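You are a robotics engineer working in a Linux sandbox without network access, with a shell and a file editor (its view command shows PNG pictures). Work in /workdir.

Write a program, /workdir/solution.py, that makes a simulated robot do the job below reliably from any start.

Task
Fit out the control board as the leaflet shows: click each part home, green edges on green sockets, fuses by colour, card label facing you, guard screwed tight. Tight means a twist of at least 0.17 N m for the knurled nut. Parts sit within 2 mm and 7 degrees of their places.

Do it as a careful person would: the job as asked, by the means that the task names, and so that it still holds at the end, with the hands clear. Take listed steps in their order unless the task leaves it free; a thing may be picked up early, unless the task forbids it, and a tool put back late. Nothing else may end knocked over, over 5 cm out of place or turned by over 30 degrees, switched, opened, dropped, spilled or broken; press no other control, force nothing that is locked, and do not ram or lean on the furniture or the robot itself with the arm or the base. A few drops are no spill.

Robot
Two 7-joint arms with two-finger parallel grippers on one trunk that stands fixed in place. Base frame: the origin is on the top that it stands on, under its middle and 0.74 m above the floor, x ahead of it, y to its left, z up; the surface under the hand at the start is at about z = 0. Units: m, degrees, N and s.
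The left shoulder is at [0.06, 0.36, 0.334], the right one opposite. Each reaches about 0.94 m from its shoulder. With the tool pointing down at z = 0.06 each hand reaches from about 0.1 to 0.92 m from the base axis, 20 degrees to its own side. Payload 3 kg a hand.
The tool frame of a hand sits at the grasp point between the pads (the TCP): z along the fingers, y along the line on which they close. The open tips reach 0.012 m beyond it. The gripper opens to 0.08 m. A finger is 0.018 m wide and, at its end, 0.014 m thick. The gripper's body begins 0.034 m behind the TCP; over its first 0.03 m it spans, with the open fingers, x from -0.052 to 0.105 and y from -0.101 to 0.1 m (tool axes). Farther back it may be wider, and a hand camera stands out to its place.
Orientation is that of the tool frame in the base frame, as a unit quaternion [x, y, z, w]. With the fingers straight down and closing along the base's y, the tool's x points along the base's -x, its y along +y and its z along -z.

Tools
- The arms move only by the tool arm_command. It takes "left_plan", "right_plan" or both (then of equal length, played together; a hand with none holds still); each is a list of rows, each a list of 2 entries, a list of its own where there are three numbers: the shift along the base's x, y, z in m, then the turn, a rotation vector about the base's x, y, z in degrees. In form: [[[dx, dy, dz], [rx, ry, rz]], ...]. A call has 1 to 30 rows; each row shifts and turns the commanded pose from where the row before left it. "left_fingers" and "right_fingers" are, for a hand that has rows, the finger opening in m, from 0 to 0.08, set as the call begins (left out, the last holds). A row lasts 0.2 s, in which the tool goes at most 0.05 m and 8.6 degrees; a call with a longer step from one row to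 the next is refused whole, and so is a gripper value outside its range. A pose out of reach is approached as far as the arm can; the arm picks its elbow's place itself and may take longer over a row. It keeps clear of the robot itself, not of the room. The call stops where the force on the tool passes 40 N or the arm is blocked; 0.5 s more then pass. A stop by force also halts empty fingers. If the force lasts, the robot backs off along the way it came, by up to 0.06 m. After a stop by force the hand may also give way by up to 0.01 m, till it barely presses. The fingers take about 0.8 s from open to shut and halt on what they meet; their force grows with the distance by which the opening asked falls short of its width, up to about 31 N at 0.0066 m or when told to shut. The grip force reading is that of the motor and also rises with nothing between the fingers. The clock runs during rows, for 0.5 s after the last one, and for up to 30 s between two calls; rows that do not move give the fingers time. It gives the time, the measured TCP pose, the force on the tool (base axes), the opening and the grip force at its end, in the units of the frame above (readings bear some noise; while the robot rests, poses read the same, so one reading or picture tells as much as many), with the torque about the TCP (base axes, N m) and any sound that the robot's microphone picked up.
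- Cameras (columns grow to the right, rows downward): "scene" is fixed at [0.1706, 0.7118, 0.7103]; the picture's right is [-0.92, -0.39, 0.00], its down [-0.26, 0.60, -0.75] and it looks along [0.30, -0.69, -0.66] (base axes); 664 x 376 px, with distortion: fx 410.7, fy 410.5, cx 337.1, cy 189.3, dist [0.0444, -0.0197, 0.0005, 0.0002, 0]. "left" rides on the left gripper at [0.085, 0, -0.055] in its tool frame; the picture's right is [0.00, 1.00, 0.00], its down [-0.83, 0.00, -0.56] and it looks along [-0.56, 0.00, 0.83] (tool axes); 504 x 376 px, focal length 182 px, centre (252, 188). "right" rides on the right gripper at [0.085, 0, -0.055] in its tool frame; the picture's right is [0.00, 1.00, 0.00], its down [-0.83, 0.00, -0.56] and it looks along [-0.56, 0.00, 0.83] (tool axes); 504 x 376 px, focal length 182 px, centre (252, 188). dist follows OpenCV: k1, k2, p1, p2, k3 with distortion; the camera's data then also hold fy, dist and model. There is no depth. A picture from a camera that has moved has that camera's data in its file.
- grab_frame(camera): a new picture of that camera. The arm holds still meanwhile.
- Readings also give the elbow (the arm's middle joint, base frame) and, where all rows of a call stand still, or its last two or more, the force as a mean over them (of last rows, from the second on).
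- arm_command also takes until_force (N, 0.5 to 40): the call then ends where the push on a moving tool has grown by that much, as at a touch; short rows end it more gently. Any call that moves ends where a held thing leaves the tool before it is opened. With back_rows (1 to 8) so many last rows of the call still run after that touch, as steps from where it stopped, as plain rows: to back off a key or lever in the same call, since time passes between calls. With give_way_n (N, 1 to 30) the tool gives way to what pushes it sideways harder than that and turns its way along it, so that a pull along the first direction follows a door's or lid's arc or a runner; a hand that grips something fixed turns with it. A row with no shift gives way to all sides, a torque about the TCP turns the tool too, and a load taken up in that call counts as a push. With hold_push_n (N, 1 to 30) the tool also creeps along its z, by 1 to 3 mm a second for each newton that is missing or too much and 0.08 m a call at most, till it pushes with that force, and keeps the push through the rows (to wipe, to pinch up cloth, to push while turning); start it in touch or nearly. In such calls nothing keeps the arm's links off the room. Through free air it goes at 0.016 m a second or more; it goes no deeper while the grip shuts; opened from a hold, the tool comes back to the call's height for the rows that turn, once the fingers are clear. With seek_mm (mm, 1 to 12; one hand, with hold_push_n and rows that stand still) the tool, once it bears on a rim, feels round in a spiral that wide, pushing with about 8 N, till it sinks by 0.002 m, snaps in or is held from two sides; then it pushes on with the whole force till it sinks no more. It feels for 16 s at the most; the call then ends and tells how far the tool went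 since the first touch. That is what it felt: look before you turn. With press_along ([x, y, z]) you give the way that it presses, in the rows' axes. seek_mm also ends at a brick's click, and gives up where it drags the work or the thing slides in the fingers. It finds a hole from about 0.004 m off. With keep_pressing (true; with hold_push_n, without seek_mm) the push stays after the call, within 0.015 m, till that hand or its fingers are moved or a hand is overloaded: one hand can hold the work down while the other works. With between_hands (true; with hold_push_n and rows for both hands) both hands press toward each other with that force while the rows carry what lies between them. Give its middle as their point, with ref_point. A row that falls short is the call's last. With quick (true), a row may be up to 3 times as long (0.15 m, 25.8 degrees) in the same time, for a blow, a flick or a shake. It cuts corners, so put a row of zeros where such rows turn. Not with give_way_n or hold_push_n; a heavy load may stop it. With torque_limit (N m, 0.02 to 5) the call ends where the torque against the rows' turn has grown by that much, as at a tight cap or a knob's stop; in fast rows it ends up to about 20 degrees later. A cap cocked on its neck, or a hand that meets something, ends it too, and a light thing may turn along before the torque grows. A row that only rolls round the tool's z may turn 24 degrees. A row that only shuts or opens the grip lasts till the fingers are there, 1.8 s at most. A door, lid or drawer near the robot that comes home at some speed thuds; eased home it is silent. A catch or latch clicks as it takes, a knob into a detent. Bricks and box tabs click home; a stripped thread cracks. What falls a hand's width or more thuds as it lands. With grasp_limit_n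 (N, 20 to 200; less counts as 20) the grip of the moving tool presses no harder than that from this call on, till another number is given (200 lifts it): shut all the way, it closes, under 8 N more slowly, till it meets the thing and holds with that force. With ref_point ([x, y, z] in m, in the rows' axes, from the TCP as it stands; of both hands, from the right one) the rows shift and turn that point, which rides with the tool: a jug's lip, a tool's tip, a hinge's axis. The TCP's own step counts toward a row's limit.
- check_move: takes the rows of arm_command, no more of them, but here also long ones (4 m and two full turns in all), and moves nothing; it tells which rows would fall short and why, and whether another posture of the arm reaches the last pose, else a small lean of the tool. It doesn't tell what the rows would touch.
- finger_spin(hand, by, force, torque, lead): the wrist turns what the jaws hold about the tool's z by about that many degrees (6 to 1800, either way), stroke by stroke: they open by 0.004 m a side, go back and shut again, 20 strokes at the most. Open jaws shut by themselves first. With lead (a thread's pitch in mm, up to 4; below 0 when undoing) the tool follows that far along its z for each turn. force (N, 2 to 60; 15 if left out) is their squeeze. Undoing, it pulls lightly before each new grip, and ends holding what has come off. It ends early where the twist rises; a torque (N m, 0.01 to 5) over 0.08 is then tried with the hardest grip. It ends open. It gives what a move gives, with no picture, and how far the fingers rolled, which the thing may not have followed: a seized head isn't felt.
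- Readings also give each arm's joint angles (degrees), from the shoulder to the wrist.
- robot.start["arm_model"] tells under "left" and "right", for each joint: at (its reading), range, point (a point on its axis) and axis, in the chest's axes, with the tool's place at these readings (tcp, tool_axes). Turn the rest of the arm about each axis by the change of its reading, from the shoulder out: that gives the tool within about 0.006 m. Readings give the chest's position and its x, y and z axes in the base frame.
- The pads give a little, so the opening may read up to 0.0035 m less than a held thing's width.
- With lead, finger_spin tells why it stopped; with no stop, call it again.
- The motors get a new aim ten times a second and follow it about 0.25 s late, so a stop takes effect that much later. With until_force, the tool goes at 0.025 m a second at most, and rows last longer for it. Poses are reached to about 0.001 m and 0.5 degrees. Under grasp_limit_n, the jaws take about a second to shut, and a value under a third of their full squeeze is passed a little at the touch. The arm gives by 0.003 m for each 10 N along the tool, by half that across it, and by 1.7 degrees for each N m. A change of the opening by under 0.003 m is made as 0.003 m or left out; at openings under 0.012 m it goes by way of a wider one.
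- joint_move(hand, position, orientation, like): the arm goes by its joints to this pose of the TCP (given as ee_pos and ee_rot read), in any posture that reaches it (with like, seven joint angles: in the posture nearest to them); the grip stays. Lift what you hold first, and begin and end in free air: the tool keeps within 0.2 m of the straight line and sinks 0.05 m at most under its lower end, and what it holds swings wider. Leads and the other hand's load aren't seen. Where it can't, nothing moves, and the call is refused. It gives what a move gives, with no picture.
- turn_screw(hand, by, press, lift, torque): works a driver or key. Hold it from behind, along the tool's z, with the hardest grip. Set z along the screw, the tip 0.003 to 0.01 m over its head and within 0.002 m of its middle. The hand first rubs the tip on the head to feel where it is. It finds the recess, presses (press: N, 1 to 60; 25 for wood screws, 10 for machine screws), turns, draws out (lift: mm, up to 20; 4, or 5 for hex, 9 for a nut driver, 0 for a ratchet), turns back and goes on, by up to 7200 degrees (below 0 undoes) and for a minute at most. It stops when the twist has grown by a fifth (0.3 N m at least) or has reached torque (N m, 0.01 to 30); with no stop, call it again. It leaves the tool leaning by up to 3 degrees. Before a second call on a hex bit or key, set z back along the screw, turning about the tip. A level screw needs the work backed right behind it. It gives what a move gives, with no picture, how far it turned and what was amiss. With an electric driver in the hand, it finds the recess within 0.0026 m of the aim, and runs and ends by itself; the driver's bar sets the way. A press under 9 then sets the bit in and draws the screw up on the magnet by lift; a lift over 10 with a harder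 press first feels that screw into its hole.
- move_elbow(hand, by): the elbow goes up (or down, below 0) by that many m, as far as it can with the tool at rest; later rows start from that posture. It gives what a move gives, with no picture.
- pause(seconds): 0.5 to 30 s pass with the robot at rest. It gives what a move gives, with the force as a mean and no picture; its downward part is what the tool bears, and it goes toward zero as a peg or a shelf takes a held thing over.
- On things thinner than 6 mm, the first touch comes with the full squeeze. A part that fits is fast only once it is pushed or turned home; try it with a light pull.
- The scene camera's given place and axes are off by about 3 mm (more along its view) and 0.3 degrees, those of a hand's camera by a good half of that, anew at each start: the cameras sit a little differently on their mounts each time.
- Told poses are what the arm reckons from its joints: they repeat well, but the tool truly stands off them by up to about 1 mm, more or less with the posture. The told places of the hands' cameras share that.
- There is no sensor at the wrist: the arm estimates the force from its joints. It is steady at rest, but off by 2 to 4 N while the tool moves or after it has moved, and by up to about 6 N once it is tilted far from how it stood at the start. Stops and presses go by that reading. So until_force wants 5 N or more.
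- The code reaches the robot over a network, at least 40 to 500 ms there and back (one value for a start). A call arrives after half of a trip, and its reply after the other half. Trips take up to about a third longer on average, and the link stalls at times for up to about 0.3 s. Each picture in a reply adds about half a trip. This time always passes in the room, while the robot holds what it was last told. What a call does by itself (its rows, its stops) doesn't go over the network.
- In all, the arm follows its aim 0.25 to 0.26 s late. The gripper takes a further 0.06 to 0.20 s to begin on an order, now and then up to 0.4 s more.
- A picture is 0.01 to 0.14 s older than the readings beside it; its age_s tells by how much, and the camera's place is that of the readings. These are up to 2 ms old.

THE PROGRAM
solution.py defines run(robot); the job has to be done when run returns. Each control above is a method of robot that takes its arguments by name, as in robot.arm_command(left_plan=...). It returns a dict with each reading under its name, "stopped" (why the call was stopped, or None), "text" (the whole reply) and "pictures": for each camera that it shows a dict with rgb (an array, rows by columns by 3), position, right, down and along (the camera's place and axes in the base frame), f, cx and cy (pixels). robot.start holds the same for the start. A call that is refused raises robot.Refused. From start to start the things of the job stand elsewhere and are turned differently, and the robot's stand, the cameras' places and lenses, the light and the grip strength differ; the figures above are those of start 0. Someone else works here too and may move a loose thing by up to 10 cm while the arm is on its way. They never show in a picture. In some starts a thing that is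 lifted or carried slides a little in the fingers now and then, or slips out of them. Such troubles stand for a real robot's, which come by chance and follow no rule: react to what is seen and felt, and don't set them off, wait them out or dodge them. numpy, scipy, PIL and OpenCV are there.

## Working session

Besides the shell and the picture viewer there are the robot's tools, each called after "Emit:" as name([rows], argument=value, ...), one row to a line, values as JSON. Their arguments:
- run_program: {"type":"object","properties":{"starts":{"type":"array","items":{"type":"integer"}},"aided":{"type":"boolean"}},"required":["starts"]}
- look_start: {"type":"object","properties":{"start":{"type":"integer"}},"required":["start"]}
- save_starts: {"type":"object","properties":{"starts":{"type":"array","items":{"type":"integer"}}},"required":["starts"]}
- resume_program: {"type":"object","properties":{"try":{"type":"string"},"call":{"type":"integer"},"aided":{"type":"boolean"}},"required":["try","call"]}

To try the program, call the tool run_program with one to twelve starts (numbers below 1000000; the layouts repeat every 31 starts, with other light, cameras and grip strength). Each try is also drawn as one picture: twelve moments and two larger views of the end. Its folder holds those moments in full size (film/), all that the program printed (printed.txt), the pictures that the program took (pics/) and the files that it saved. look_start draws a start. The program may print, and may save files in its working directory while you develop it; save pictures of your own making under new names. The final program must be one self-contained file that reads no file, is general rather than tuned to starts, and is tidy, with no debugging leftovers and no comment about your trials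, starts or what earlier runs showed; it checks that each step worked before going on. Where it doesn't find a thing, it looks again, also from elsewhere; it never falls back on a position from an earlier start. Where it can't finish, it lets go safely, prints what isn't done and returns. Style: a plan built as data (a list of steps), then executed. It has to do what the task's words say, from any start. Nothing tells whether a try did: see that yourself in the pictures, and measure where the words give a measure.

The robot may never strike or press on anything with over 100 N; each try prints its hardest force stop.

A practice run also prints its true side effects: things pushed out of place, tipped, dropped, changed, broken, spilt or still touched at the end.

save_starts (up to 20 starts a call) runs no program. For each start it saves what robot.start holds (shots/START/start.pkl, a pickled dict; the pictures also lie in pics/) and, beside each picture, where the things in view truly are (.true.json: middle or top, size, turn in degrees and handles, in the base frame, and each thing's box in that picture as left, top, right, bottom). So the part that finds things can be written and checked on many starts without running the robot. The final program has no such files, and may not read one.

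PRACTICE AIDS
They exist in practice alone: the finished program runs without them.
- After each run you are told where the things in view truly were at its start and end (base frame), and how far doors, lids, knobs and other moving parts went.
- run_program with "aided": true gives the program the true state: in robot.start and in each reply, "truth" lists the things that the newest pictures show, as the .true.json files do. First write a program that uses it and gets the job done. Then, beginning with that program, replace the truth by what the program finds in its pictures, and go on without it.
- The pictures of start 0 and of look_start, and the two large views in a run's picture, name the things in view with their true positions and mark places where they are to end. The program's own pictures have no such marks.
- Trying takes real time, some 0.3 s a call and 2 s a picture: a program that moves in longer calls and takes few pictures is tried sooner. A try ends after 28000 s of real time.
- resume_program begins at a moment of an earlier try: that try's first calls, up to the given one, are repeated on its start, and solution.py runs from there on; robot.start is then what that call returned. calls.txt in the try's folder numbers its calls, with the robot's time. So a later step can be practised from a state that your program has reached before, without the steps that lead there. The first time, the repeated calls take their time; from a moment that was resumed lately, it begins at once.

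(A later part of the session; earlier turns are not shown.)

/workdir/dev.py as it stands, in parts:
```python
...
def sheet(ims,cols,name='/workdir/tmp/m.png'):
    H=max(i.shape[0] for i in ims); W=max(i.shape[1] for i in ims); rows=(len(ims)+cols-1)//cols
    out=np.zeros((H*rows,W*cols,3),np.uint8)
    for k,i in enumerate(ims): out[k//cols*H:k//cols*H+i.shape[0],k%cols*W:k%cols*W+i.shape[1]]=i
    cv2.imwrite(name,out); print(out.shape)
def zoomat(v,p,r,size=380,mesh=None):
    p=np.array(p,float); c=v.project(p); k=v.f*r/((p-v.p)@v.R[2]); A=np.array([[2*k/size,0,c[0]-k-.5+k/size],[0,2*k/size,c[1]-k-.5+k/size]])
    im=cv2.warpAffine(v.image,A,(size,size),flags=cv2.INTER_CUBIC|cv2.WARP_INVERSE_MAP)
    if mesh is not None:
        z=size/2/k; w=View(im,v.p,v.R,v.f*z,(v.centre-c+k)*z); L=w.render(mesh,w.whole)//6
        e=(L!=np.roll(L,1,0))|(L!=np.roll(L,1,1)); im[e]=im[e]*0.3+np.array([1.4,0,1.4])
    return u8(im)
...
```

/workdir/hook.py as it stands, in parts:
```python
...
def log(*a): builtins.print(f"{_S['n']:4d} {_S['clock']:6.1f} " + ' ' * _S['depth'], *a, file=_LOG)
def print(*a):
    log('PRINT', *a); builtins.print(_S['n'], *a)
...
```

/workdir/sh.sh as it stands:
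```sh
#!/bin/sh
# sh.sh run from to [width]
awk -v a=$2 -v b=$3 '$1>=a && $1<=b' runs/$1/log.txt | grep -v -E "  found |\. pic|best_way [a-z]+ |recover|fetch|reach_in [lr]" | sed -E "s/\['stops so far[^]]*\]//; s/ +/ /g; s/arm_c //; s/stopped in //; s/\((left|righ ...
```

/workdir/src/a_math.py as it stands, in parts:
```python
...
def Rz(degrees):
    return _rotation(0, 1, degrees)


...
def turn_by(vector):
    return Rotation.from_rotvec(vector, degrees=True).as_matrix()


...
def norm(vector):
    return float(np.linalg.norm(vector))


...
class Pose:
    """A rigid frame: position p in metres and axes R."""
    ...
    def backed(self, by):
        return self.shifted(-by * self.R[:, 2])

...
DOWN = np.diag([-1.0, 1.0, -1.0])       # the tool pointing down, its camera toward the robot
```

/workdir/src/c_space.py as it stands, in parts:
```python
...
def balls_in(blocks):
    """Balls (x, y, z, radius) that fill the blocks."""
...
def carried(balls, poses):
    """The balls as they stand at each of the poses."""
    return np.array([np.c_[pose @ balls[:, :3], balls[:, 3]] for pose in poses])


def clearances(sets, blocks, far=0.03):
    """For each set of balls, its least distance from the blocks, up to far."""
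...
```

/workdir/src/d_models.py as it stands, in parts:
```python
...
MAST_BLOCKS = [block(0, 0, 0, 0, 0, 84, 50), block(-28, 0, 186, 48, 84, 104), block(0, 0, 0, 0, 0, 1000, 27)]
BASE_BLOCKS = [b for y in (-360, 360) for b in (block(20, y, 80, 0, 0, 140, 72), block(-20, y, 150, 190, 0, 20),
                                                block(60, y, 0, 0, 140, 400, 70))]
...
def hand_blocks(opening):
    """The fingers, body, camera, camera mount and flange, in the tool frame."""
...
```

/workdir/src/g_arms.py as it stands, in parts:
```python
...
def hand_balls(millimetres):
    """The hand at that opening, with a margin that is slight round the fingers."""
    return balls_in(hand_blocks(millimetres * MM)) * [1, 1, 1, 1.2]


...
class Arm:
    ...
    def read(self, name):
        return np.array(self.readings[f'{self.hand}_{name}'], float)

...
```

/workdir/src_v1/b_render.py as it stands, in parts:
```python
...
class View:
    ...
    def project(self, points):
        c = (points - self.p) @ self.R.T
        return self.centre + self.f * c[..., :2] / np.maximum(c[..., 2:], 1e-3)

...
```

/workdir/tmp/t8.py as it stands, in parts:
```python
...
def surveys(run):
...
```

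```bash
cd /workdir; ./sh.sh 031_start168 225 262 175 | head -50; echo; ./sh.sh 031_start169 225 245 175 | head -30
```

```text
225 look_at_offer right left
226 look_at_offer = driver[439.4 251.2 120.2]h90 up[0.72 0. 0.7 ] s0.63
226 TRUTH driver [0.439, 0.252, 0.119] 89.0 45 err [0.4 -0.8 1.2]
227 . r 3 -> [438.9 228.1 143.6]y-90 l46,0 F [1.5, -1.8, -1.2] op 0.0248 0.1 
228 . r 10 force=6 -> [439.8 241.0 129.6]y-90 l46,0 F [-0.5, -0.9, 1.3] op 0.0248 0.1 
229 . r 1 fingers=0.0 -> [439.3 241.0 129.8]y-90 l45,0 F [-1.1, -2.5, 1.0] op 0.0118 43.1 
230 . l 1 fingers=0.0324 -> [439.6 261.4 119.3]y-90 l-45,0 F [1.2, 1.4, -0.3] op 0.0322 0.0 
231 . l 5 -> [439.6 303.7 161.2]y-90 l-45,0 F [1.2, 1.7, -1.4] op 0.0322 0.1 
231 travel left [240.0 710.0 330.0]y60 l0,-0
232 . l joint 0 -> [454.3 396.3 240.2]y-53 l-34,-2 F [1.2, 0.3, 0.7] op 0.0322 0.0 
233 . l joint 0 -> [430.8 499.7 324.7]y-11 l-18,-5 F [0.2, 0.8, -0.5] op 0.0322 0.1 
234 . l joint 0 -> [239.8 710.4 329.7]y60 l-0,0 F [-0.7, 0.0, -0.9] op 0.0322 0.1 
234 pass_on = right
234 click_home right driver Y
234 gauge right driver Y
234 aim right driver Y
234 travel right [343.8 218.6 69.8]y90 l0,-0
235 . r joint 0 -> [397.3 263.1 124.0]y5 l28,12 F [0.7, -0.1, -0.2] op 0.0118 43.4 
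236 . r joint 0 -> [394.0 218.7 94.5]y90 l0,-0 F [-1.0, -0.4, -1.4] op 0.0118 42.9 
237 . r joint 0 -> [343.3 218.5 70.1]y90 l0,-0 F [0.2, 1.3, -0.4] op 0.0118 42.5 
239 inspect_load . .
239 load [0.3 0.2 4.4] sw0.9 s0.70
239 TRUTH driver [0.344, 0.22, 0.05] -90.0 1 err [-0.8 -1.5 1.2]
239 aim = [342.6 218.4 47.3]y90 l1,-0
239 lower right [342.6 218.5 47.3]y110 l1,0 driver Y
240 . r 3 -> [343.1 219.0 57.7]y110 l1,0 F [-0.1, 1.1, -0.6] op 0.0118 43.7 
241 . r 7 force=6 -> [343.5 219.0 54.9]y110 l1,0 F [-1.2, 1.0, -1.1] op 0.0118 43.2 row 5 : TOUCH
242 . r 3 n=6 -> [343.3 219.4 54.7]y110 l1,0 F [-1.4, 0.4, 6.3] op 0.0118 43.2 
242 lower = 0.0074
242 gauge = [342.6 217.0 48.7]y90 l1,-0
242 lower right [342.6 217.0 48.7]y90 l1,-0 driver Y
243 . r 2 -> [342.9 218.0 55.4]y110 l1,0 F [-0.2, 1.3, -1.3] op 0.0118 43.3 
244 . r 3 -> [343.3 217.6 60.1]y90 l1,0 F [-0.1, -0.9, -1.3] op 0.0118 42.8 
245 . r 8 force=6 -> [342.9 217.0 49.7]y90 l1,0 F [1.3, 0.2, 0.6] op 0.0118 42.7 row 8 : TOUCH
246 . r 3 n=6 -> [343.0 217.1 49.5]y90 l1,0 F [0.3, -2.0, 6.2] op 0.0118 43.2 
246 lower = 0.0008
246 press right [342.6 217.0 48.7]y90 l1,-0
247 . r 2 -> [343.1 217.1 49.4]y90 l1,0 F [-0.6, -4.1, 10.6] op 0.0118 43.0 
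248 . r 2 -> [343.1 217.3 49.3]y90 l1,-0 F [0.8, -5.2, 14.2] op 0.0118 43.1 
249 . r 2 -> [343.1 216.8 48.3]y90 l1,-0 F [-1.9, -6.1, 17.3] op 0.0118 43.3 ['heard: snap']
250 . r 1 -> [343.1 216.8 48.3]y90 l1,-0 F [1.2, -2.8, 8.6] op 0.0118 43.3 
250 press = True
250 leave right driver Y
251 . r 1 fingers=0.0205 -> [343.0 216.7 48.3]y90 l1,-0 F [0.5, 0.9, 0.5] op 0.0207 0.1 
252 . r 4 -> [342.1 217.1 94.8]y90 l1,0 F [-0.4, 1.1, -2.1] op 0.0207 0.1 
252 carry_out = True
252 carry_out driver X .
252 best_way = Way(471 right driver[165.8 303.8 8.5]h152 up[ 0.97 0. -0.26] s0.82 w22.9 meet None aside [199.6 11.5 10.5]y92 l-75,-3)
252 take right driver[165.8 303.8 8.5]h152 up[ 0.97 0. -0.26] s0.82 .
252 travel right [203.0 270.7 55.2]y-43 l33,35 0.0349 .

225 . r 8 force=6 -> [344.2 170.7 51.3]y110 l1,0 F [-0.3, -0.7, 0.8] op 0.012 41.3 row 5 : TOUCH
226 . r 3 n=6 -> [343.8 170.7 51.3]y110 l1,0 F [0.0, -1.8, 6.4] op 0.012 40.8 
226 lower = 0.0073
226 gauge = [343.4 169.2 45.3]y90 l2,0
226 lower right [343.4 169.2 45.3]y90 l2,0 driver Y
227 . r 2 -> [343.6 170.6 53.5]y110 l1,0 F [-0.2, -0.5, -0.6] op 0.012 41.1 
228 . r 3 -> [343.1 168.1 56.4]y91 l1,0 F [0.2, -1.1, -0.3] op 0.012 40.5 
229 . r 8 force=6 -> [343.2 168.8 46.9]y90 l2,-0 F [0.3, -1.4, 1.0] op 0.012 40.9 row 8 : TOUCH
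230 . r 3 n=6 -> [343.4 168.9 46.6]y90 l2,-0 F [-1.0, -3.8, 6.9] op 0.012 41.2 
230 lower = 0.0013
230 press right [343.4 169.2 45.3]y90 l2,0
231 . r 2 -> [343.6 169.1 46.5]y90 l1,-0 F [-1.8, -5.3, 11.1] op 0.012 40.7 
232 . r 2 -> [343.7 169.2 46.5]y90 l2,-0 F [-0.5, -5.2, 12.7] op 0.012 41.2 
233 . r 2 -> [343.9 169.8 46.1]y90 l2,-0 F [-1.8, -4.8, 16.8] op 0.012 41.1 
234 . r 2 -> [344.2 170.0 45.9]y90 l2,-0 F [-2.6, -6.1, 20.7] op 0.012 40.7 
235 . r 2 -> [343.7 169.9 44.8]y90 l2,-0 F [-1.4, -8.1, 23.4] op 0.012 41.2 ['heard: snap']
236 . r 2 -> [343.7 169.9 44.8]y90 l2,-0 F [0.4, -5.4, 10.8] op 0.012 41.0 
236 press = True
236 leave right driver Y
237 . r 1 fingers=0.0205 -> [343.6 169.8 44.7]y90 l2,-0 F [0.1, -1.2, -0.2] op 0.02 0.2 
238 . r 4 -> [342.6 169.3 90.7]y90 l2,0 F [-1.3, -2.5, -1.2] op 0.02 0.0 
238 carry_out = True
238 carry_out driver X .
238 best_way = Way(848 left driver[140.0 439.7 7.0]h102 up[ 0.97 0. -0.26] s0.76 w20.6 meet None aside [197.6 51.3 10.5]y102 l-73,-15)
238 take left driver[140.0 439.7 7.0]h102 up[ 0.97 0. -0.26] s0.76 .
238 travel right [240.0 -710.0 330.0]y-60 l0,-0
239 . r joint 0 -> [438.8 -33.4 262.7]y30 l11,7 F [-0.3, 0.2, 0.6] op 0.02 0.1 
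240 . r joint 0 -> [500.2 -440.4 302.7]y-14 l6,-2 F [-1.4, -1.7, -0.3] op 0.02 0.1 
241 . r joint 0 -> [240.2 -709.4 330.0]y-60 l0,0 F [0.4, -1.1, -0.7] op 0.02 0.0 
241 travel left [129.8 488.4 54.2]y102 l-47,-10 0.0326 .
```

```bash
cd /workdir; F() { awk -v a=$2 -v b=$3 '$1>=a && $1<=b' runs/$1/log.txt | grep -E "best_way =|REFUSED|joint|arm_c|check|PRINT" | sed -E 's/ +/ /g; s/F \[.*op [0-9. ]+//; s/stepper //; s/ up\[[^]]*\]//' | cut -d' ' -f2,4- | cut -c1-160; }; F 031_start168 252 275 | head -36; echo; F 031_start169 241 262 | head -28
```

```text
252 . r arm_c 4 -> [342.1 217.1 94.8]y90 l1,0 q 55 35 9 107 -7 38 -22 
252 best_way = Way(471 right driver[165.8 303.8 8.5]h152 s0.82 w22.9 meet None aside [199.6 11.5 10.5]y92 l-75,-3) cpu 4.2
253 . r arm_c 1 fingers=0.0349 -> [342.0 217.3 94.6]y90 l1,0 q 55 35 9 107 -7 38 -22 
254 . r joint 0 -> [341.6 216.8 133.6]y90 l1,0 q 54 31 10 107 -7 42 -22 
255 . r joint 0 -> [257.5 250.7 78.8]y28 l15,23 q 46 39 23 109 24 34 16 
256 . r joint 0 -> [202.6 271.1 55.4]y-43 l33,35 q 37 48 37 110 54 24 55 
257 . check ["right hand would fall short: row 2, 3 (row 2: the arm would meet the robot's body; short by 0.011 m and 0.0 degrees; another posture of the arm re
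257 best_way = Way(484 right driver[165.8 303.8 8.5]h152 s0.82 w20.6 meet None aside [319.6 -48.5 10.5]y92 l-75,-3) cpu 4.2
258 . r arm_c 1 fingers=0.0326 -> [202.7 271.0 55.4]y-43 l33,35 q 37 48 37 110 54 24 55 
259 . r joint 0 -> [210.3 280.3 55.7]y-28 l22,42 q 39 51 34 102 37 40 59 
260 . check ["right hand would fall short: row 2, 3 (row 2: the arm would meet the robot's body; short by 0.01 m and 0.0 degrees; another posture of the arm rea
260 best_way = Way(527 right driver[165.8 303.8 8.5]h152 s0.82 w22.9 meet None aside [289.8 -113.9 10.5]y32 l-40,63) cpu 4.2
261 . r arm_c 1 fingers=0.0349 -> [210.0 280.4 55.7]y-28 l22,42 q 39 51 34 102 37 39 59 
262 . r joint 0 -> [214.1 292.3 55.8]y-13 l10,47 q 47 54 24 88 32 58 55 
263 . check ["right hand would fall short: row 2, 3 (row 2: the arm would meet the robot's body; short by 0.011 m and 0.0 degrees; another posture of the arm re
263 best_way = Way(539 left driver[165.8 303.8 8.5]h152 s0.82 w22.9 meet None aside [289.8 -113.9 10.5]y32 l-40,63) cpu 4.2
264 . r joint 0 -> [214.8 292.9 215.9]y-13 l11,47 q 44 38 27 91 33 68 63 
265 . r joint 0 -> [591.4 -280.3 281.0]y-35 l13,9 q -2 6 7 119 14 64 32 
266 . r joint 0 -> [239.7 -709.0 330.6]y-60 l0,0 q -52 -28 -10 146 -5 61 1 
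267 . l arm_c 1 fingers=0.0349 -> [239.8 710.5 329.6]y60 l-0,0 q -53 -27 -9 146 -5 61 1 
268 . l joint 0 -> [235.5 663.0 347.2]y57 l-10,3 q -70 -30 7 144 6 76 -8 
269 . l joint 0 -> [242.3 365.3 141.2]y-28 l39,49 q -50 7 67 157 -23 84 9 
270 . l joint 0 -> [203.1 270.1 55.0]y-43 l33,35 q -49 43 68 160 -48 75 34 
271 . check ["left hand would fall short: row 2, 3 (row 2: the arm would meet the robot's body; short by 0.014 m and 0.0 degrees; another posture of the arm rea
271 best_way = Way(559 left driver[165.8 303.8 8.5]h152 s0.82 w20.6 meet None aside [291.5 -119.6 10.5]y2 l-3,75) cpu 4.4
272 . l arm_c 1 fingers=0.0326 -> [203.2 270.4 55.1]y-43 l33,35 q -49 43 68 160 -48 75 34 
273 . l joint 0 -> [209.7 280.3 55.4]y-28 l22,42 q -60 46 68 159 -47 74 39 
274 . check ["left hand would fall short: row 2, 3 (row 2: the arm would meet the robot's body; short by 0.01 m and 0.0 degrees; another posture of the arm reac
274 best_way = Way(618 right driver[165.8 303.8 8.5]h152 s0.82 w26.8 meet None aside [313.9 -50.2 10.5]y122 l-63,-40) cpu 4.3
275 . l joint 0 -> [228.3 412.3 171.9]y19 l4,77 q -61 17 52 148 -16 101 29 

241 . r joint 0 -> [240.2 -709.4 330.0]y-60 l0,0 q -52 -27 -10 146 -5 61 2 
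242 . l joint 0 -> [377.9 552.8 317.9]y13 l-27,8 q -46 -15 7 136 16 84 -32 
243 . l joint 0 -> [299.9 401.5 155.0]y48 l-76,22 q -0 19 -37 146 40 101 -23 
244 . l joint 0 -> [270.3 401.9 135.2]y88 l-65,4 q 47 50 -82 157 62 115 -13 
245 . l joint 0 -> [179.8 489.1 79.2]y102 l-47,-10 q 31 68 -79 162 72 109 -27 
246 . l joint 0 -> [129.2 488.4 54.2]y102 l-47,-10 q 21 69 -72 163 72 104 -36 
247 . check ["left hand would fall short: row 2, 3 (row 2: the arm would meet the robot's body; short by 0.014 m and 0.0 degrees; another posture of the arm rea
247 best_way = Way(875 left driver[140.0 439.7 7.0]h102 s0.76 w26.8 meet None aside [192.3 48.6 10.5]y132 l-56,-50) cpu 3.2
248 . l arm_c 1 fingers=0.0388 -> [129.5 488.6 54.3]y102 l-47,-10 q 21 69 -72 163 72 104 -36 
249 . l joint 0 -> [156.2 486.3 54.2]y72 l-46,15 q 31 53 -70 160 58 84 -36 
250 . check ["left hand would fall short: row 2, 3 (row 2: the arm would meet the robot's body; short by 0.011 m and 0.0 degrees; another posture of the arm rea
250 best_way = Way(882 left driver[140.0 439.7 7.0]h102 s0.76 w29.7 meet None aside [192.3 48.6 10.5]y132 l-56,-50) cpu 3.6
251 . l arm_c 1 fingers=0.0417 -> [156.4 486.4 54.2]y72 l-46,15 q 31 53 -70 160 58 84 -36 
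252 . l joint 0 -> [168.4 481.1 54.4]y57 l-40,26 q 38 50 -69 160 52 79 -38 
253 . check ["left hand would fall short: row 2, 3 (row 2: the arm would meet the robot's body; short by 0.01 m and 0.0 degrees; another posture of the arm reac
253 best_way = Way(1016 left driver[140.0 439.7 7.0]h102 s0.76 w22.9 meet None aside [192.3 48.6 10.5]y132 l-56,-50) cpu 3.7
254 . l arm_c 1 fingers=0.0349 -> [168.3 480.8 54.4]y57 l-40,26 q 38 50 -69 160 52 79 -38 
255 . l joint 0 -> [172.5 405.4 128.4]y-19 l-44,50 q 35 8 -65 163 13 81 -65 
256 . l joint 0 -> [195.1 422.0 159.3]y-97 l-14,48 q 37 -29 -65 166 -23 84 -95 
257 . l joint 0 -> [332.8 487.8 122.0]y-94 l24,11 q 38 -18 -58 166 -63 48 -60 
258 REFUSED joint_move it found no way there; nothing moved
259 . l arm_c 6 -> [389.4 376.8 115.4]y-111 l13,-21 q 36 -8 -49 166 -106 14 -22 
260 REFUSED joint_move it found no way there; nothing moved
261 . l arm_c 14 -> [142.5 462.9 70.4]y-93 l-20,1 q -30 21 -46 164 -137 -28 -33 
262 . check ["left hand would fall short: row 1, 2, 3, 4 (row 1: the arm would meet the robot's body; short by 0.03 m and 0.0 degrees; no clear posture reaches 
262 best_way = Way(1124 left driver[140.0 439.7 7.0]h102 s0.76 w30.5 meet None aside [189.0 43.6 10.5]y162 l-23,-71) cpu 3.7
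```

```bash
cd /workdir; grep -h "check \[" runs/03[01]*/log.txt | sed -E 's/.*(row [0-9]+: [^;]*);.*degrees; ([^)]*)\).*/\1 | \2/; s/[0-9]+/N/g' | sort | uniq -c | sort -rn | head -8 | cut -c1-250; cat > tmp/k1.py <<'EOF'
exec(open('/workdir/tmp/scn.py').read())
def pose_of(s):
    m=re.search(r'\[([-\d. ]+)\]y(-?\d+) l(-?\d+),(-?\d+)',s); p=np.array(m.group(1).split(),float)*1e-3
    return Pose(p,turn_by([float(m.group(3)),float(m.group(4)),0])@Rz(float(m.group(2)))@DOWN)
def fails():
  out=[]
  for f in sorted(glob.glob('/workdir/runs/0[23]*/log.txt')):
    last=None
    for l in open(f):
        if ' -> [' in l: last=l
        m=re.search(r'check \["(\w+) hand would fall short: row [\d, ]+\(row 2: the arm would meet the robot.s body; short by ([\d.]+) m and ([\d.]+)',l)
        if m and last:
            op=float(re.search(r' op ([\d.]+)',last).group(1)); q=np.array(re.search(r' q((?: -?\d+){7})',last).group(1).split(),float)
            out.append((f.split('/')[-2],m.group(1),pose_of(last).backed(-0.06),float(m.group(2)),op,q))
  return out
if __name__=='__main__':
  seen=set()
  for run,hand,tool,short,op,q in fails():
    k=tuple((tool.p*200).round())+tuple((tool.R.ravel()*5).round())
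    if k in seen: continue
    seen.add(k); P=tool.backed(short); B=hand_blocks(op)
    g=[clearances(carried(balls_in(b),[P]),BASE_BLOCKS+MAST_BLOCKS,0.2)[0]*1e3 for b in (B[:6],B[6:8],B[8:9],B[9:])]
    r=min(np.hypot(*(P.p[:2]-c)) for c in ((0.06,0.36),(0.06,-0.36),(0,0)))
    print(run[-3:],hand[0],(tool.p*1e3).round(),'lean%.0f'%np.degrees(np.arccos(-tool.R[2,2])),'short',short,'r%.0f'%(r*1e3),'op%.0f'%(op*1e3),'fing/palm/flange/cam',np.round(g))
EOF
./py tmp/k1.py | head -50
```

```text
    108 row N: the arm would meet the robot's body | another posture of the arm reaches the last pose
      2 row N: the arm would meet the robot's body | no clear posture reaches the last pose from here; it does with the tool turned by [-N.N, N.N, N.N] degrees about the base axes
      1 row N: the arm would meet the robot's body | no clear posture reaches the last pose from here; it does with the tool turned by [N.N, N.N, N.N] degrees about the base axes
      1 row N: the arm would meet the robot's body | no clear posture reaches the last pose from here; it does with the tool turned by [N.N, N.N, -N.N] degrees about the base axes
      1 row N: the arm would meet the robot's body | no clear posture reaches the last pose from here; it does with the tool turned by [-N.N, -N.N, N.N] degrees about the base axes
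t64 r [148. 211.  15.] lean30 short 0.007 r175 op35 fing/palm/flange/cam [67. 25. 77. 61.]
t64 r [152. 216.  16.] lean31 short 0.024 r176 op39 fing/palm/flange/cam [67. 25. 79. 63.]
109 r [ 156. -263.   37.] lean45 short 0.007 r141 op14 fing/palm/flange/cam [ 52.  73. 109.  23.]
125 r [165. 257.  14.] lean30 short 0.01 r150 op44 fing/palm/flange/cam [44. 22. 63. 26.]
127 r [156. 248.  15.] lean30 short 0.007 r151 op35 fing/palm/flange/cam [50. 38. 70. 18.]
127 r [157. 247.  14.] lean29 short 0.029 r157 op32 fing/palm/flange/cam [55. 22. 67. 35.]
127 r [157. 247.  16.] lean30 short 0.03 r163 op39 fing/palm/flange/cam [68. 73. 96. 20.]
139 r [109. 208.  15.] lean31 short 0.006 r162 op35 fing/palm/flange/cam [50. 57. 71. 20.]
142 r [ 52. 210.  15.] lean48 short 0.008 r153 op33 fing/palm/flange/cam [28. 28. 90. 44.]
163 r [168. 258.  16.] lean30 short 0.014 r153 op35 fing/palm/flange/cam [54. 43. 74. 19.]
168 r [149. 245.  14.] lean30 short 0.026 r153 op33 fing/palm/flange/cam [51. 24. 67. 30.]
168 r [149. 243.  16.] lean31 short 0.019 r155 op33 fing/palm/flange/cam [56. 47. 78. 20.]
168 r [170. 302.  15.] lean48 short 0.011 r132 op35 fing/palm/flange/cam [ 43.  68. 108.  20.]
168 r [171. 301.  15.] lean47 short 0.01 r133 op32 fing/palm/flange/cam [ 49.  73. 111.  22.]
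168 r [170. 302.  16.] lean48 short 0.011 r133 op35 fing/palm/flange/cam [ 43.  69. 108.  20.]
168 r [172. 302.  15.] lean48 short 0.014 r135 op39 fing/palm/flange/cam [ 39.  60. 101.  20.]
168 l [170. 299.  14.] lean47 short 0.015 r135 op39 fing/palm/flange/cam [ 40.  60. 100.  20.]
168 l [171. 303.  15.] lean48 short 0.015 r134 op39 fing/palm/flange/cam [ 38.  59. 100.  20.]
168 r [171. 304.  16.] lean48 short 0.014 r132 op42 fing/palm/flange/cam [30. 40. 87. 19.]
168 l [168. 298.  15.] lean48 short 0.016 r133 op42 fing/palm/flange/cam [31. 42. 89. 20.]
169 l [138. 445.  14.] lean48 short 0.014 r122 op33 fing/palm/flange/cam [20. 15. 68. 11.]
169 l [142. 444.  14.] lean48 short 0.011 r125 op39 fing/palm/flange/cam [30. 53. 94. 11.]
169 l [144. 444.  14.] lean48 short 0.01 r126 op42 fing/palm/flange/cam [ 38.  63. 102.  13.]
169 l [144. 442.  14.] lean48 short 0.008 r123 op43 fing/palm/flange/cam [ 40.  63. 103.  13.]
169 l [144. 441.  14.] lean48 short 0.013 r126 op42 fing/palm/flange/cam [ 36.  62. 101.  14.]
169 l [145. 441.  14.] lean48 short 0.014 r126 op38 fing/palm/flange/cam [29. 50. 91. 12.]
169 l [145. 439.  14.] lean48 short 0.015 r124 op43 fing/palm/flange/cam [21. 32. 78. 11.]
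169 l [144. 444.  16.] lean48 short 0.011 r126 op39 fing/palm/flange/cam [30. 52. 93. 12.]
169 l [146. 442.  16.] lean48 short 0.009 r126 op42 fing/palm/flange/cam [ 43.  66. 105.  16.]
169 l [143. 444.  16.] lean48 short 0.011 r126 op39 fing/palm/flange/cam [31. 53. 94. 11.]
169 l [146. 443.  16.] lean47 short 0.009 r126 op43 fing/palm/flange/cam [ 42.  65. 104.  15.]
169 l [146. 442.  15.] lean47 short 0.008 r125 op43 fing/palm/flange/cam [ 41.  64. 103.  13.]
172 l [  96. -186.   36.] lean15 short 0.03 r186 op14 fing/palm/flange/cam [86. 86. 82. 18.]
```

```bash
cd /workdir; cat > tmp/k2.py <<'EOF'
exec(open('/workdir/tmp/k1.py').read().split("if __name__=='__main__':\n  seen")[0])
res=[]
for f in sorted(glob.glob('/workdir/runs/0[23]*/log.txt')):
    for l in open(f):
        if ' -> [' in l:
            P=pose_of(l.split('->')[1]); op=float(re.search(r' op ([\d.]+)',l).group(1))
            if P.p[0]>0.26: continue
            b=carried(hand_balls(round(op*1e3)),[P]); g=[clearances(b,B,0.05)[0]*1e3 for B in (BASE_BLOCKS,MAST_BLOCKS)]
            if min(g)<24: res.append((round(min(g)),'base' if g[0]<g[1] else 'mast',f.split('/')[-2][-3:],tuple((P.p*1e3).round().astype(int))))
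seen=set()
for r in sorted(res):
    k=(r[2],r[1],tuple(np.array(r[3])//30))
    if k not in seen: seen.add(k); print(r[0],r[1],r[2],*r[3],end=' | ')
print(); print('fails: target gap, limit gap')
seen=set()
for run,hand,tool,short,op,q in fails():
    g=[round(clearances(carried(hand_balls(round(op*1e3)),[P]),BASE_BLOCKS+MAST_BLOCKS,0.05)[0]*1e3) for P in (tool,tool.backed(short))]
    if (run,*g) not in seen: seen.add((run,*g)); print(run[-3:],*g,end=' | ')
EOF
./py tmp/k2.py; echo; ./sh.sh 031_start159 335 346 175 | grep -v joint; ./sh.sh 031_start159 385 400 175 | grep -v joint; ./sh.sh 031_start159 455 467 175 | grep -v joint
```

```text
-10 mast 159 76 -69 21 | -3 mast 159 76 -75 42 | 3 mast 178 100 35 18 | 4 mast t47 71 166 56 | 6 mast 156 128 -64 38 | 6 mast 162 111 74 15 | 7 mast 166 83 36 15 | 7 mast t35 97 58 15 | 8 mast 109 73 -43 15 | 8 mast 134 106 19 16 | 8 mast 162 111 74 40 | 9 mast 178 106 41 37 | 9 mast t36 167 -60 16 | 9 mast t78 73 -44 16 | 10 mast 109 43 189 71 | 11 mast 159 98 60 16 | 11 mast 163 132 13 13 | 11 mast t71 99 -5 15 | 12 mast 142 108 -136 81 | 12 mast 142 109 -136 99 | 12 mast 142 112 -26 15 | 13 mast 130 135 22 37 | 13 mast 163 134 14 38 | 13 mast t35 100 66 40 | 13 mast t35 105 160 55 | 13 mast t36 169 -59 41 | 13 mast t78 42 191 71 | 14 mast 127 157 19 17 | 14 mast t47 61 190 32 | 14 mast t98 53 83 15 | 15 mast 134 114 19 38 | 15 mast 142 82 176 55 | 15 mast 146 82 90 39 | 15 mast 146 82 91 12 | 15 mast 172 159 -23 39 | 15 mast t36 55 82 16 | 15 mast t47 73 163 360 | 16 base 146 186 323 16 | 16 mast 156 179 73 39 | 16 mast 159 102 65 39 | 16 mast 172 159 -22 12 | 16 mast 185 109 -109 18 | 16 mast t47 73 165 73 | 17 mast 142 104 -178 39 | 17 mast 142 116 -33 38 | 18 mast 127 158 17 38 | 18 mast 130 137 27 60 | 18 mast 156 179 71 14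 | 18 mast 162 111 74 76 | 18 mast 185 124 -98 33 | 18 mast t35 106 156 73 | 18 mast t36 168 -58 75 | 19 base 167 168 256 15 | 19 base 167 189 397 15 | 19 mast 109 174 -80 18 | 19 mast 139 144 -11 14 | 19 mast 156 128 -69 61 | 19 mast 163 132 15 73 | 19 mast 163 196 70 18 | 19 mast 163 196 70 43 | 19 mast t47 175 -79 19 | 19 mast t78 172 -85 42 | 19 mast t78 175 -78 18 | 20 base 159 208 291 17 | 20 mast 109 172 -84 41 | 20 mast 142 83 175 73 | 20 mast 178 148 47 73 | 20 mast 185 156 36 16 | 20 mast t29 169 -76 16 | 20 mast t47 173 -84 42 | 21 base 185 237 -280 15 | 21 base t35 210 293 16 | 21 base t64 220 285 74 | 21 mast 109 47 200 38 | 21 mast 109 139 116 15 | 21 mast 178 148 47 16 | 22 base 162 142 222 67 | 22 base 169 143 463 70 | 22 base t78 156 -262 26 | 22 mast 109 140 116 40 | 22 mast 146 80 92 74 | 22 mast 166 100 28 31 | 22 mast 166 141 128 16 | 22 mast 178 149 49 38 | 22 mast t35 99 183 32 | 22 mast t78 47 201 38 | 22 mast t98 167 -57 15 | 23 base 162 98 204 68 | 23 base 169 164 443 72 | 23 base t95 146 209 15 | 23 mast 127 161 18 74 | 23 mast 139 148 -17 38 | 23 mast t78 166 -92 76 | 24 base 172 94 -170 94 | 24 mast 109 167 -94 75 | 24 mast 166 141 128 40 | 24 mast 178 152 -5 147 | 24 mast t47 167 -93 76 | 24 mast t67 168 -56 15 | 
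fails: target gap, limit gap
t64 21 24 | t64 14 23 | 109 16 22 | 109 16 20 | 125 16 21 | 127 14 16 | 127 7 21 | 127 6 19 | 139 17 19 | 142 21 26 | 142 20 26 | 156 15 21 | 163 14 17 | 168 10 23 | 168 13 19 | 168 10 18 | 168 13 21 | 168 11 21 | 168 13 20 | 168 11 20 | 168 10 19 | 168 8 18 | 168 9 19 | 168 10 17 | 168 11 18 | 168 14 21 | 168 10 20 | 168 11 19 | 168 14 20 | 168 11 22 | 168 9 18 | 168 12 21 | 169 3 10 | 169 2 10 | 169 4 12 | 169 6 12 | 169 3 12 | 169 1 10 | 169 2 9 | 169 5 12 | 169 8 14 | 169 4 10 | 169 6 13 | 169 4 14 | 169 2 11 | 169 4 11 | 169 5 11 | 172 8 17 | 
335 . r 1 fingers=0.0334 -> [241.8 147.1 90.2]y90 l-1,0 F [-0.5, 0.6, -0.5] op 0.0333 0.1 
338 look_again right blue fuse[98.7 -72.0 5.3]h98 up[0.02 1. 0.03] s0.54
339 look_again = blue fuse[98.9 -73.4 5.0]h97 up[0.02 1. 0.03] s0.74
339 TRUTH fuse [0.098, -0.074, 0.007] 97.0 87 err [0.9 0.6 -2.0]
340 . r 3 -> [129.2 -76.6 36.1]y-7 l6,47 F [-1.1, -0.1, 1.3] op 0.0333 0.1 
341 . r 12 force=6 -> [111.4 -74.4 21.9]y-8 l7,48 F [-0.8, -0.2, 0.8] op 0.0333 0.0 
342 . r 4 force=6 -> [112.1 -73.7 20.0]y-8 l7,48 F [-1.9, -1.0, 1.8] op 0.0333 0.1 row 3 : TOUCH
342 reach_in = True
343 . r 1 fingers=0.0 -> [112.1 -73.7 19.9]y-8 l7,48 F [-2.0, -1.0, 1.5] op 0.0 18.4 
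344 . r 1 fingers=0.0334 -> [112.1 -73.6 19.9]y-8 l7,48 F [-1.7, -1.1, 1.1] op 0.033 0.1 
345 . r 3 -> [155.2 -80.5 59.7]y-8 l7,47 F [-1.8, -1.1, 0.0] op 0.033 0.0 
345 PRINT blue fuse: the right hand did not get hold of the blue fuse
345 travel right [240.0 -710.0 330.0]y-60 l0,-0
385 travel right [240.0 -710.0 330.0]y-60 l0,-0
387 best_way = Way(1501 right blue fuse[84.4 -69.7 7.4]h129 up[-0.12 0.99 0.03] s0.48 w25.4 meet None aside [406.1 -187.5 1.7]y39 l72,59)
387 take right blue fuse[84.4 -69.7 7.4]h129 up[-0.12 0.99 0.03] s0.48 .
387 travel right [88.8 -92.2 76.8]y100 l20,3 0.0374 .
388 . r 1 fingers=0.0374 -> [239.7 -710.1 329.7]y-60 l-0,-0 F [-0.4, 0.6, -0.6] op 0.0369 0.0 
393 look_again right blue fuse[84.4 -69.7 7.4]h129 up[-0.12 0.99 0.03] s0.48
394 look_again = blue fuse[83.7 -68.4 5.8]h125 up[-0.03 1. 0.03] s0.46
394 TRUTH fuse [0.084, -0.07, 0.007] 126.0 87 err [-0.3 1.6 -1.2]
395 . r 3 -> [87.9 -81.9 43.1]y94 l25,5 F [-1.7, -0.1, -0.9] op 0.0369 0.0 
396 . r 13 force=6 -> [85.7 -72.0 19.5]y94 l25,5 F [-1.5, -1.2, -1.5] op 0.0369 0.0 
396 reach_in = True
397 . r 1 fingers=0.0 -> [84.6 -72.4 21.7]y94 l24,5 F [0.1, -2.1, 6.3] op 0.0146 25.3 
398 . r 1 fingers=0.0374 -> [84.4 -72.4 21.7]y94 l24,5 F [-2.9, -1.3, -0.9] op 0.0372 0.0 
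399 . r 3 -> [88.7 -89.0 58.8]y95 l24,4 F [-0.7, 0.4, -1.0] op 0.0372 0.1 
399 PRINT blue fuse: the right hand did not get hold of the blue fuse
399 travel right [240.0 -710.0 330.0]y-60 l0,-0
455 travel right [74.6 -91.9 75.0]y83 l20,-2 0.0377 .
456 . r 1 fingers=0.0377 -> [239.7 -710.1 329.8]y-60 l0,0 F [-1.1, -0.4, -0.4] op 0.0377 0.0 
460 . r 8 -> [75.4 -92.4 74.9]y83 l20,-3 F [-1.8, 2.0, -1.6] op 0.0377 0.1 
461 look_again right blue fuse[76.4 -69.1 6.0]h128 up[ 0.03 1. -0.01] s0.25
462 look_again = blue fuse[76.4 -66.9 5.7]h124 up[-0.01 1. -0.04] s0.41
462 TRUTH fuse [0.077, -0.07, 0.007] 124.0 87 err [-0.6 3.1 -1.3]
463 . r 3 -> [75.6 -74.8 42.2]y79 l17,-3 F [-1.1, 0.1, -0.2] op 0.0377 0.1 
464 . r 12 force=6 -> [76.2 -69.0 20.8]y79 l16,-3 F [-1.0, 0.8, -0.1] op 0.0377 0.1 
465 . r 4 force=6 -> [77.6 -68.4 14.4]y79 l16,-3 F [-1.2, 0.9, -0.2] op 0.0377 0.2 row 4 : TOUCH
465 reach_in = False
466 . r 4 -> [73.3 -86.2 75.8]y79 l17,-3 F [-1.3, 1.2, -0.6] op 0.0377 0.0 
466 PRINT blue fuse: the right hand did not get hold of the blue fuse
466 travel right [240.0 -710.0 330.0]y-60 l0,-0
```

```bash
cd /workdir; cat > tmp/c5.py <<'EOF'
exec(open('/workdir/tmp/scn.py').read())
ims=[]
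for run,n,p in (('031_start159',339,(0.098,-0.074,0.007)),('031_start185',None,(0.104,-0.112,0.005))):
    S=surveys(run); V=[rv(run,k) for k in S[1]['pics']] if not n else [rv(run,k) for k in S[0]['pics']]
    p=np.array(p); V=sorted([v for v in V if 5<v.project(p)[0]<500 and 5<v.project(p)[1]<230],key=lambda v:norm(v.p-p))[:3]
    if n: V=[rv(run,n)]+V[:2]
    ims+=[zoomat(v,p,0.07,400) for v in V]
    print([t for t in V[0].truth if t['name'] in('fuse','slot rack')])
sheet(ims,3)
EOF
./py tmp/c5.py | cut -c1-700; grep -E "found (blue|rack)|PRINT|best_way = .*fuse" runs/031_start185/log.txt | sed -E 's/ +/ /g' | cut -c1-150 | head -32
```

```text
[{'name': 'fuse', 'centre': [0.098, -0.074, 0.007], 'size': [0.019, 0.005, 0.02], 'yaw': 97.0, 'tilt': 87, 'foot_top_z': [0.004, 0.01]}, {'name': 'fuse', 'centre': [0.223, -0.072, 0.002], 'size': [0.019, 0.005, 0.02], 'yaw': 7.0, 'tilt': 87, 'foot_top_z': [-0.001, 0.005]}, {'name': 'slot rack', 'centre': [0.087, -0.103, 0.009], 'size': [0.15, 0.032, 0.018], 'yaw': -101.0, 'tilt': 0, 'foot_top_z': [0.0, 0.018]}]
[{'name': 'fuse', 'centre': [0.104, -0.112, 0.005], 'size': [0.019, 0.005, 0.02], 'yaw': -148.0, 'tilt': 87, 'foot_top_z': [-0.001, 0.011]}, {'name': 'fuse', 'centre': [0.215, 0.043, 0.002], 'size': [0.019, 0.005, 0.02], 'yaw': -18.0, 'tilt': 87, 'foot_top_z': [-0.001, 0.005]}, {'name': 'slot rack', 'centre': [0.127, -0.108, 0.009], 'size': [0.15, 0.032, 0.018], 'yaw': -60.0, 'tilt': 0, 'foot_top_z': [0.0, 0.018]}]
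(800, 1200, 3)
 22 32.7 found rack[127.9 -107.3 9.8]h-60 up[0. 0. 1.] s0.26
 311 604.9 PRINT blue fuse: no blue fuse is found within reach
 356 680.9 found rack[127.8 -106.2 8.2]h-60 up[0. 0. 1.] s0.38
 356 680.9 found blue fuse[105.5 -111.9 5.8]h33 up[ 0.37 -0.93 -0.01] s0.56
 356 680.9 PRINT blue fuse: no blue fuse is found within reach
 393 769.2 found rack[127.9 -106.4 8.1]h-60 up[0. 0. 1.] s0.38
 393 769.2 found blue fuse[104.1 -110.5 2.2]h-145 up[-0.22 0.97 0.02] s0.61
 393 769.2 PRINT blue fuse: no blue fuse is found within reach
 430 856.1 found rack[127.9 -106.4 8.0]h-60 up[0. 0. 1.] s0.37
 430 856.1 found blue fuse[105.0 -111.4 4.3]h-148 up[-0.34 0.94 0.02] s0.45
 430 856.1 PRINT blue fuse: no blue fuse is found within reach
 467 945.0 found rack[127.8 -106.3 8.1]h-60 up[0. 0. 1.] s0.38
 467 945.0 found blue fuse[104.3 -110.4 1.9]h-142 up[0. 1. 0.05] s0.50
 467 945.0 PRINT blue fuse: no blue fuse is found within reach
 504 1033.5 found rack[127.9 -106.4 8.1]h-60 up[0. 0. 1.] s0.38
 504 1033.5 found blue fuse[104.4 -110.5 2.0]h-143 up[0. 1. 0.05] s0.46
 504 1033.5 PRINT blue fuse: no blue fuse is found within reach
 541 1122.1 found rack[127.8 -106.4 8.0]h-60 up[0. 0. 1.] s0.37
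 541 1122.1 found blue fuse[104.3 -110.3 2.0]h-142 up[0. 1. 0.05] s0.49
 541 1122.1 PRINT blue fuse: no blue fuse is found within reach
 578 1211.7 found rack[127.9 -106.3 8.1]h-60 up[0. 0. 1.] s0.37
 578 1211.7 found blue fuse[100.9 -106.0 3.9]h37 up[0. 1. 0.05] s0.44
 578 1211.7 best_way = Way(1397 left blue fuse[100.9 -106.0 3.9]h37 up[0. 1. 0.05] s0.44 w23.2 meet None aside [403.7 -71.1 1.7]y157 l-86,36) cpu 5.4
 584 1249.9 best_way = Way(1461 right blue fuse[103.5 -112.2 2.4]h-148 up[0. 1. 0.05] s0.75 w19.5 meet None aside [288.5 -144.6 1.7]y62 l44,82) cpu 4.
 603 1293.7 best_way = Way(102 left blue fuse[280.0 -140.0 2.2]h-118 up[0. 1. 0.05] s1.00 w17.5 meet [439.9 258.8 111.8]y-179 l-134,-1 aside None) cpu
 653 1379.5 best_way = Way(273 right yellow fuse[215.3 42.8 3.1]h-18 up[0. 1. 0.05] s0.78 w17.5 meet [439.9 -258.8 111.8]y-1 l134,-1 aside None) cpu 1
 664 1400.6 PRINT yellow fuse: the right hand did not get hold of the yellow fuse
 707 1471.3 found rack[127.3 -106.3 8.2]h-60 up[0. 0. 1.] s0.43
 707 1471.3 found blue fuse[285.9 162.3 27.2]h-90 up[0. 0. 1.] s1.00
 707 1471.3 best_way = Way(277 left yellow fuse[215.1 42.9 3.3]h-18 up[0. 1. 0.05] s0.78 w17.5 meet [439.9 258.8 111.8]y-179 l-134,-1 aside None) cpu 
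 717 1520.7 PRINT yellow fuse: the left hand did not get hold of the yellow fuse
 757 1587.5 found rack[127.5 -106.3 8.2]h-60 up[0. 0. 1.] s0.42
```

View /workdir/tmp/m.png

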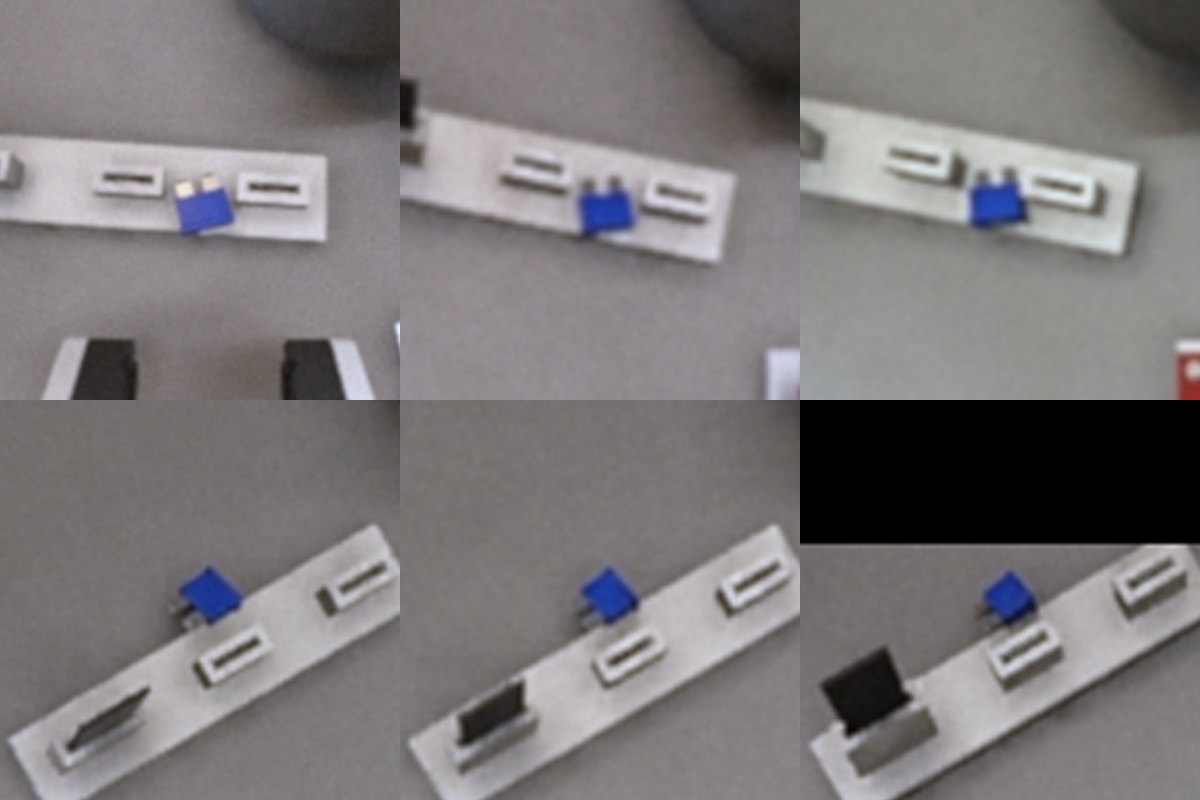

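```bash
cd /workdir; ./sh.sh 031_start185 657 664 165 | grep -v joint; ./sh.sh 031_start185 712 717 165 | grep -v joint;  ./sh.sh 031_start185 757 772 165 | grep -v joint | head -14; echo; ./sh.sh 031_start174 416 424 165 | grep -v joint; echo;  F() { awk -v a=$2 -v b=$3 '$1>=a && $1<=b' runs/$1/log.txt | grep -E "travel|REFUSED|joint|arm_c|check|PRINT" | sed -E 's/ +/ /g; s/F \[.*op [0-9. ]+//; s/stepper //; s/ up\[[^]]*\]//' | cut -d' ' -f2,4- | cut -c1-200; }; F 031_start162 660 667;  F 031_start174 552 558
```

```text
658 look_again right yellow fuse[215.3 42.8 3.1]h-18 up[0. 1. 0.05] s0.78
659 look_again = yellow fuse[215.6 42.6 3.1]h-18 up[0. 1. 0.05] s0.79
659 TRUTH fuse [0.215, 0.043, 0.002] -18.0 87 err [0.6 -0.4 1.1]
660 . r 3 -> [218.8 52.7 37.7]y-108 l-5,1 F [-1.9, -0.5, -1.0] op 0.0292 0.1 
661 . r 12 force=6 -> [217.9 50.2 16.4]y-108 l-5,2 F [-2.7, -2.2, -0.3] op 0.0292 0.0 row 12 : TOUCH
661 reach_in = True
662 . r 1 fingers=0.0 -> [217.9 50.2 16.4]y-108 l-5,2 F [-2.5, -1.9, -0.8] op 0.0 20.4 
663 . r 1 fingers=0.0295 -> [217.9 50.1 16.4]y-108 l-5,2 F [-1.0, -1.3, -0.4] op 0.0299 0.0 
664 . r 3 -> [219.6 55.1 72.4]y-108 l-5,2 F [-0.9, 0.4, -1.6] op 0.0299 0.1 
664 PRINT yellow fuse: the right hand did not get hold of the yellow fuse
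664 travel right [240.0 -710.0 330.0]y-60 l0,-0
712 look_again = yellow fuse[215.9 42.4 3.1]h-18 up[0. 1. 0.05] s0.76
712 TRUTH fuse [0.215, 0.043, 0.002] -18.0 87 err [0.9 -0.6 1.1]
713 . l 3 -> [218.8 51.6 39.9]y-108 l-5,2 F [-1.4, 2.2, 0.7] op 0.0292 0.2 
714 . l 12 force=6 -> [218.7 48.9 16.7]y-108 l-5,2 F [-0.7, 2.4, 0.9] op 0.0292 0.1 row 12 : TOUCH
714 reach_in = True
715 . l 1 fingers=0.0 -> [218.7 49.1 16.7]y-109 l-5,2 F [-0.5, 2.7, 0.6] op 0.0 20.5 
716 . l 1 fingers=0.0295 -> [218.7 49.1 16.7]y-108 l-5,2 F [-0.9, 2.2, 1.2] op 0.0299 0.1 
717 . l 3 -> [220.1 55.3 74.8]y-108 l-5,1 F [-1.4, 2.0, -1.1] op 0.0299 0.1 
717 PRINT yellow fuse: the left hand did not get hold of the yellow fuse
717 travel left [240.0 710.0 330.0]y60 l0,-0
757 best_way = Way(402 right yellow fuse[215.2 42.7 2.9]h-18 up[0. 1. 0.05] s0.79 w19.0 meet None aside [409.2 -83.1 1.7]y72 l29,88)
757 take right yellow fuse[215.2 42.7 2.9]h-18 up[0. 1. 0.05] s0.79 .
757 travel right [215.2 42.7 73.3]y72 l-0,-0 0.0310 .
758 . r 1 fingers=0.031 -> [239.7 -709.2 329.9]y-60 l0,0 F [-1.3, -0.5, -0.2] op 0.0306 0.0 
762 look_again right yellow fuse[215.2 42.7 2.9]h-18 up[0. 1. 0.05] s0.79
763 look_again = yellow fuse[214.5 43.1 2.6]h-18 up[0. 1. 0.05] s0.76
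763 TRUTH fuse [0.215, 0.043, 0.002] -18.0 87 err [-0.5 0.1 0.6]
764 . r 3 -> [214.0 43.8 37.3]y72 l-0,-0 F [-1.0, 0.0, -0.3] op 0.0306 0.1 
765 . r 12 force=6 -> [214.3 43.0 14.9]y72 l0,0 F [-1.3, 0.0, -1.5] op 0.0306 0.0 
766 . r 4 force=6 -> [214.7 42.7 12.5]y72 l0,0 F [-1.9, -1.1, 0.0] op 0.0306 0.1 row 4 : TOUCH
766 reach_in = True
767 . r 1 fingers=0.0 -> [214.7 42.7 12.5]y72 l0,0 F [-1.7, -1.0, -0.2] op 0.0179 27.2 
767 take = True
768 . r 9 -> [214.9 42.1 89.8]y72 l0,0 F [-1.4, 0.6, -2.2] op 0.0179 27.0 

416 . l 4 -> [228.7 121.8 75.0]y145 l3,4 F [3.4, -0.2, 1.0] op 0.0297 0.1 
417 look_again left yellow fuse[218.7 129.3 3.0]h-125 up[0. 1. 0.05] s0.78
418 look_again = yellow fuse[218.5 127.6 3.0]h-125 up[0. 1. 0.05] s0.62
418 TRUTH fuse [0.218, 0.129, 0.002] -126.0 87 err [0.5 -1.4 1.0]
419 . l 3 -> [226.6 121.6 40.6]y144 l3,4 F [0.8, 0.4, 1.6] op 0.0297 0.1 
420 . l 12 force=6 -> [224.2 123.1 17.8]y144 l3,4 F [2.7, -2.0, 1.3] op 0.0297 0.0 
421 . l 4 force=6 -> [224.4 123.2 15.8]y144 l3,4 F [3.0, -0.7, 1.8] op 0.0297 0.1 row 3 : TOUCH
421 reach_in = True
422 . l 1 fingers=0.0 -> [224.4 123.2 15.8]y145 l3,4 F [0.9, -0.6, 2.7] op 0.0 32.9 
423 . l 1 fingers=0.0295 -> [224.4 123.3 15.8]y145 l3,4 F [1.0, -0.7, 0.8] op 0.0301 0.1 
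424 . l 3 -> [228.6 120.0 75.7]y144 l3,4 F [0.4, 0.2, 1.2] op 0.0301 0.0 
424 PRINT yellow fuse: the left hand did not get hold of the yellow fuse
424 travel left [240.0 710.0 330.0]y60 l0,-0

660 . l joint 0 -> [488.3 409.8 331.7]y103 l0,0 q -7 -20 0 140 0 60 97 
661 . l joint 0 -> [414.8 309.7 179.4]y10 l18,22 q -15 -3 28 145 -12 64 31 
662 . l joint 0 -> [300.8 221.9 110.7]y-90 l32,26 q -30 12 64 150 -22 68 -37 
663 . l joint 0 -> [212.4 141.5 138.4]y171 l32,12 q -44 32 97 155 -35 73 -101 
664 . l joint 0 -> [174.9 86.4 234.2]y83 l13,-10 q -54 49 128 160 -48 78 -166 
665 REFUSED joint_move it found no way there; nothing moved
666 . l arm_c 7 -> [230.8 124.2 68.8]y89 l1,-1 q -58 -0 110 174 -8 7 -210 
667 . l joint 0 -> [175.2 86.9 234.1]y83 l13,-10 q -51 51 126 160 -49 80 -165 
667 PRINT wireless module: the left hand does not get to [0.23 0.13 0.06]
667 travel left [360.0 -20.0 94.7]y-10 l0,-0
552 . l joint 0 -> [496.4 343.0 193.6]y68 l-35,4 q 56 2 -65 141 43 58 29 
553 . l joint 0 -> [414.5 378.0 80.6]y4 l5,23 q -10 10 8 148 -10 46 11 
554 . l joint 0 -> [442.6 285.3 113.5]y-68 l10,-7 q -77 17 83 155 -62 32 -6 
555 REFUSED joint_move it found no way there; nothing moved
556 . l arm_c 6 -> [285.1 182.8 102.1]y-90 l-0,-0 q -91 19 113 173 -51 22 -18 
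557 REFUSED joint_move it found no way there; nothing moved
558 . l arm_c 4 -> [287.1 181.1 70.2]y-90 l-0,0 q -58 3 88 174 -26 7 -34 
558 PRINT wireless module: the left hand does not get to [0.29 0.18 0.06]
558 travel left [340.0 0.0 94.7]y-152 l0,-0
```

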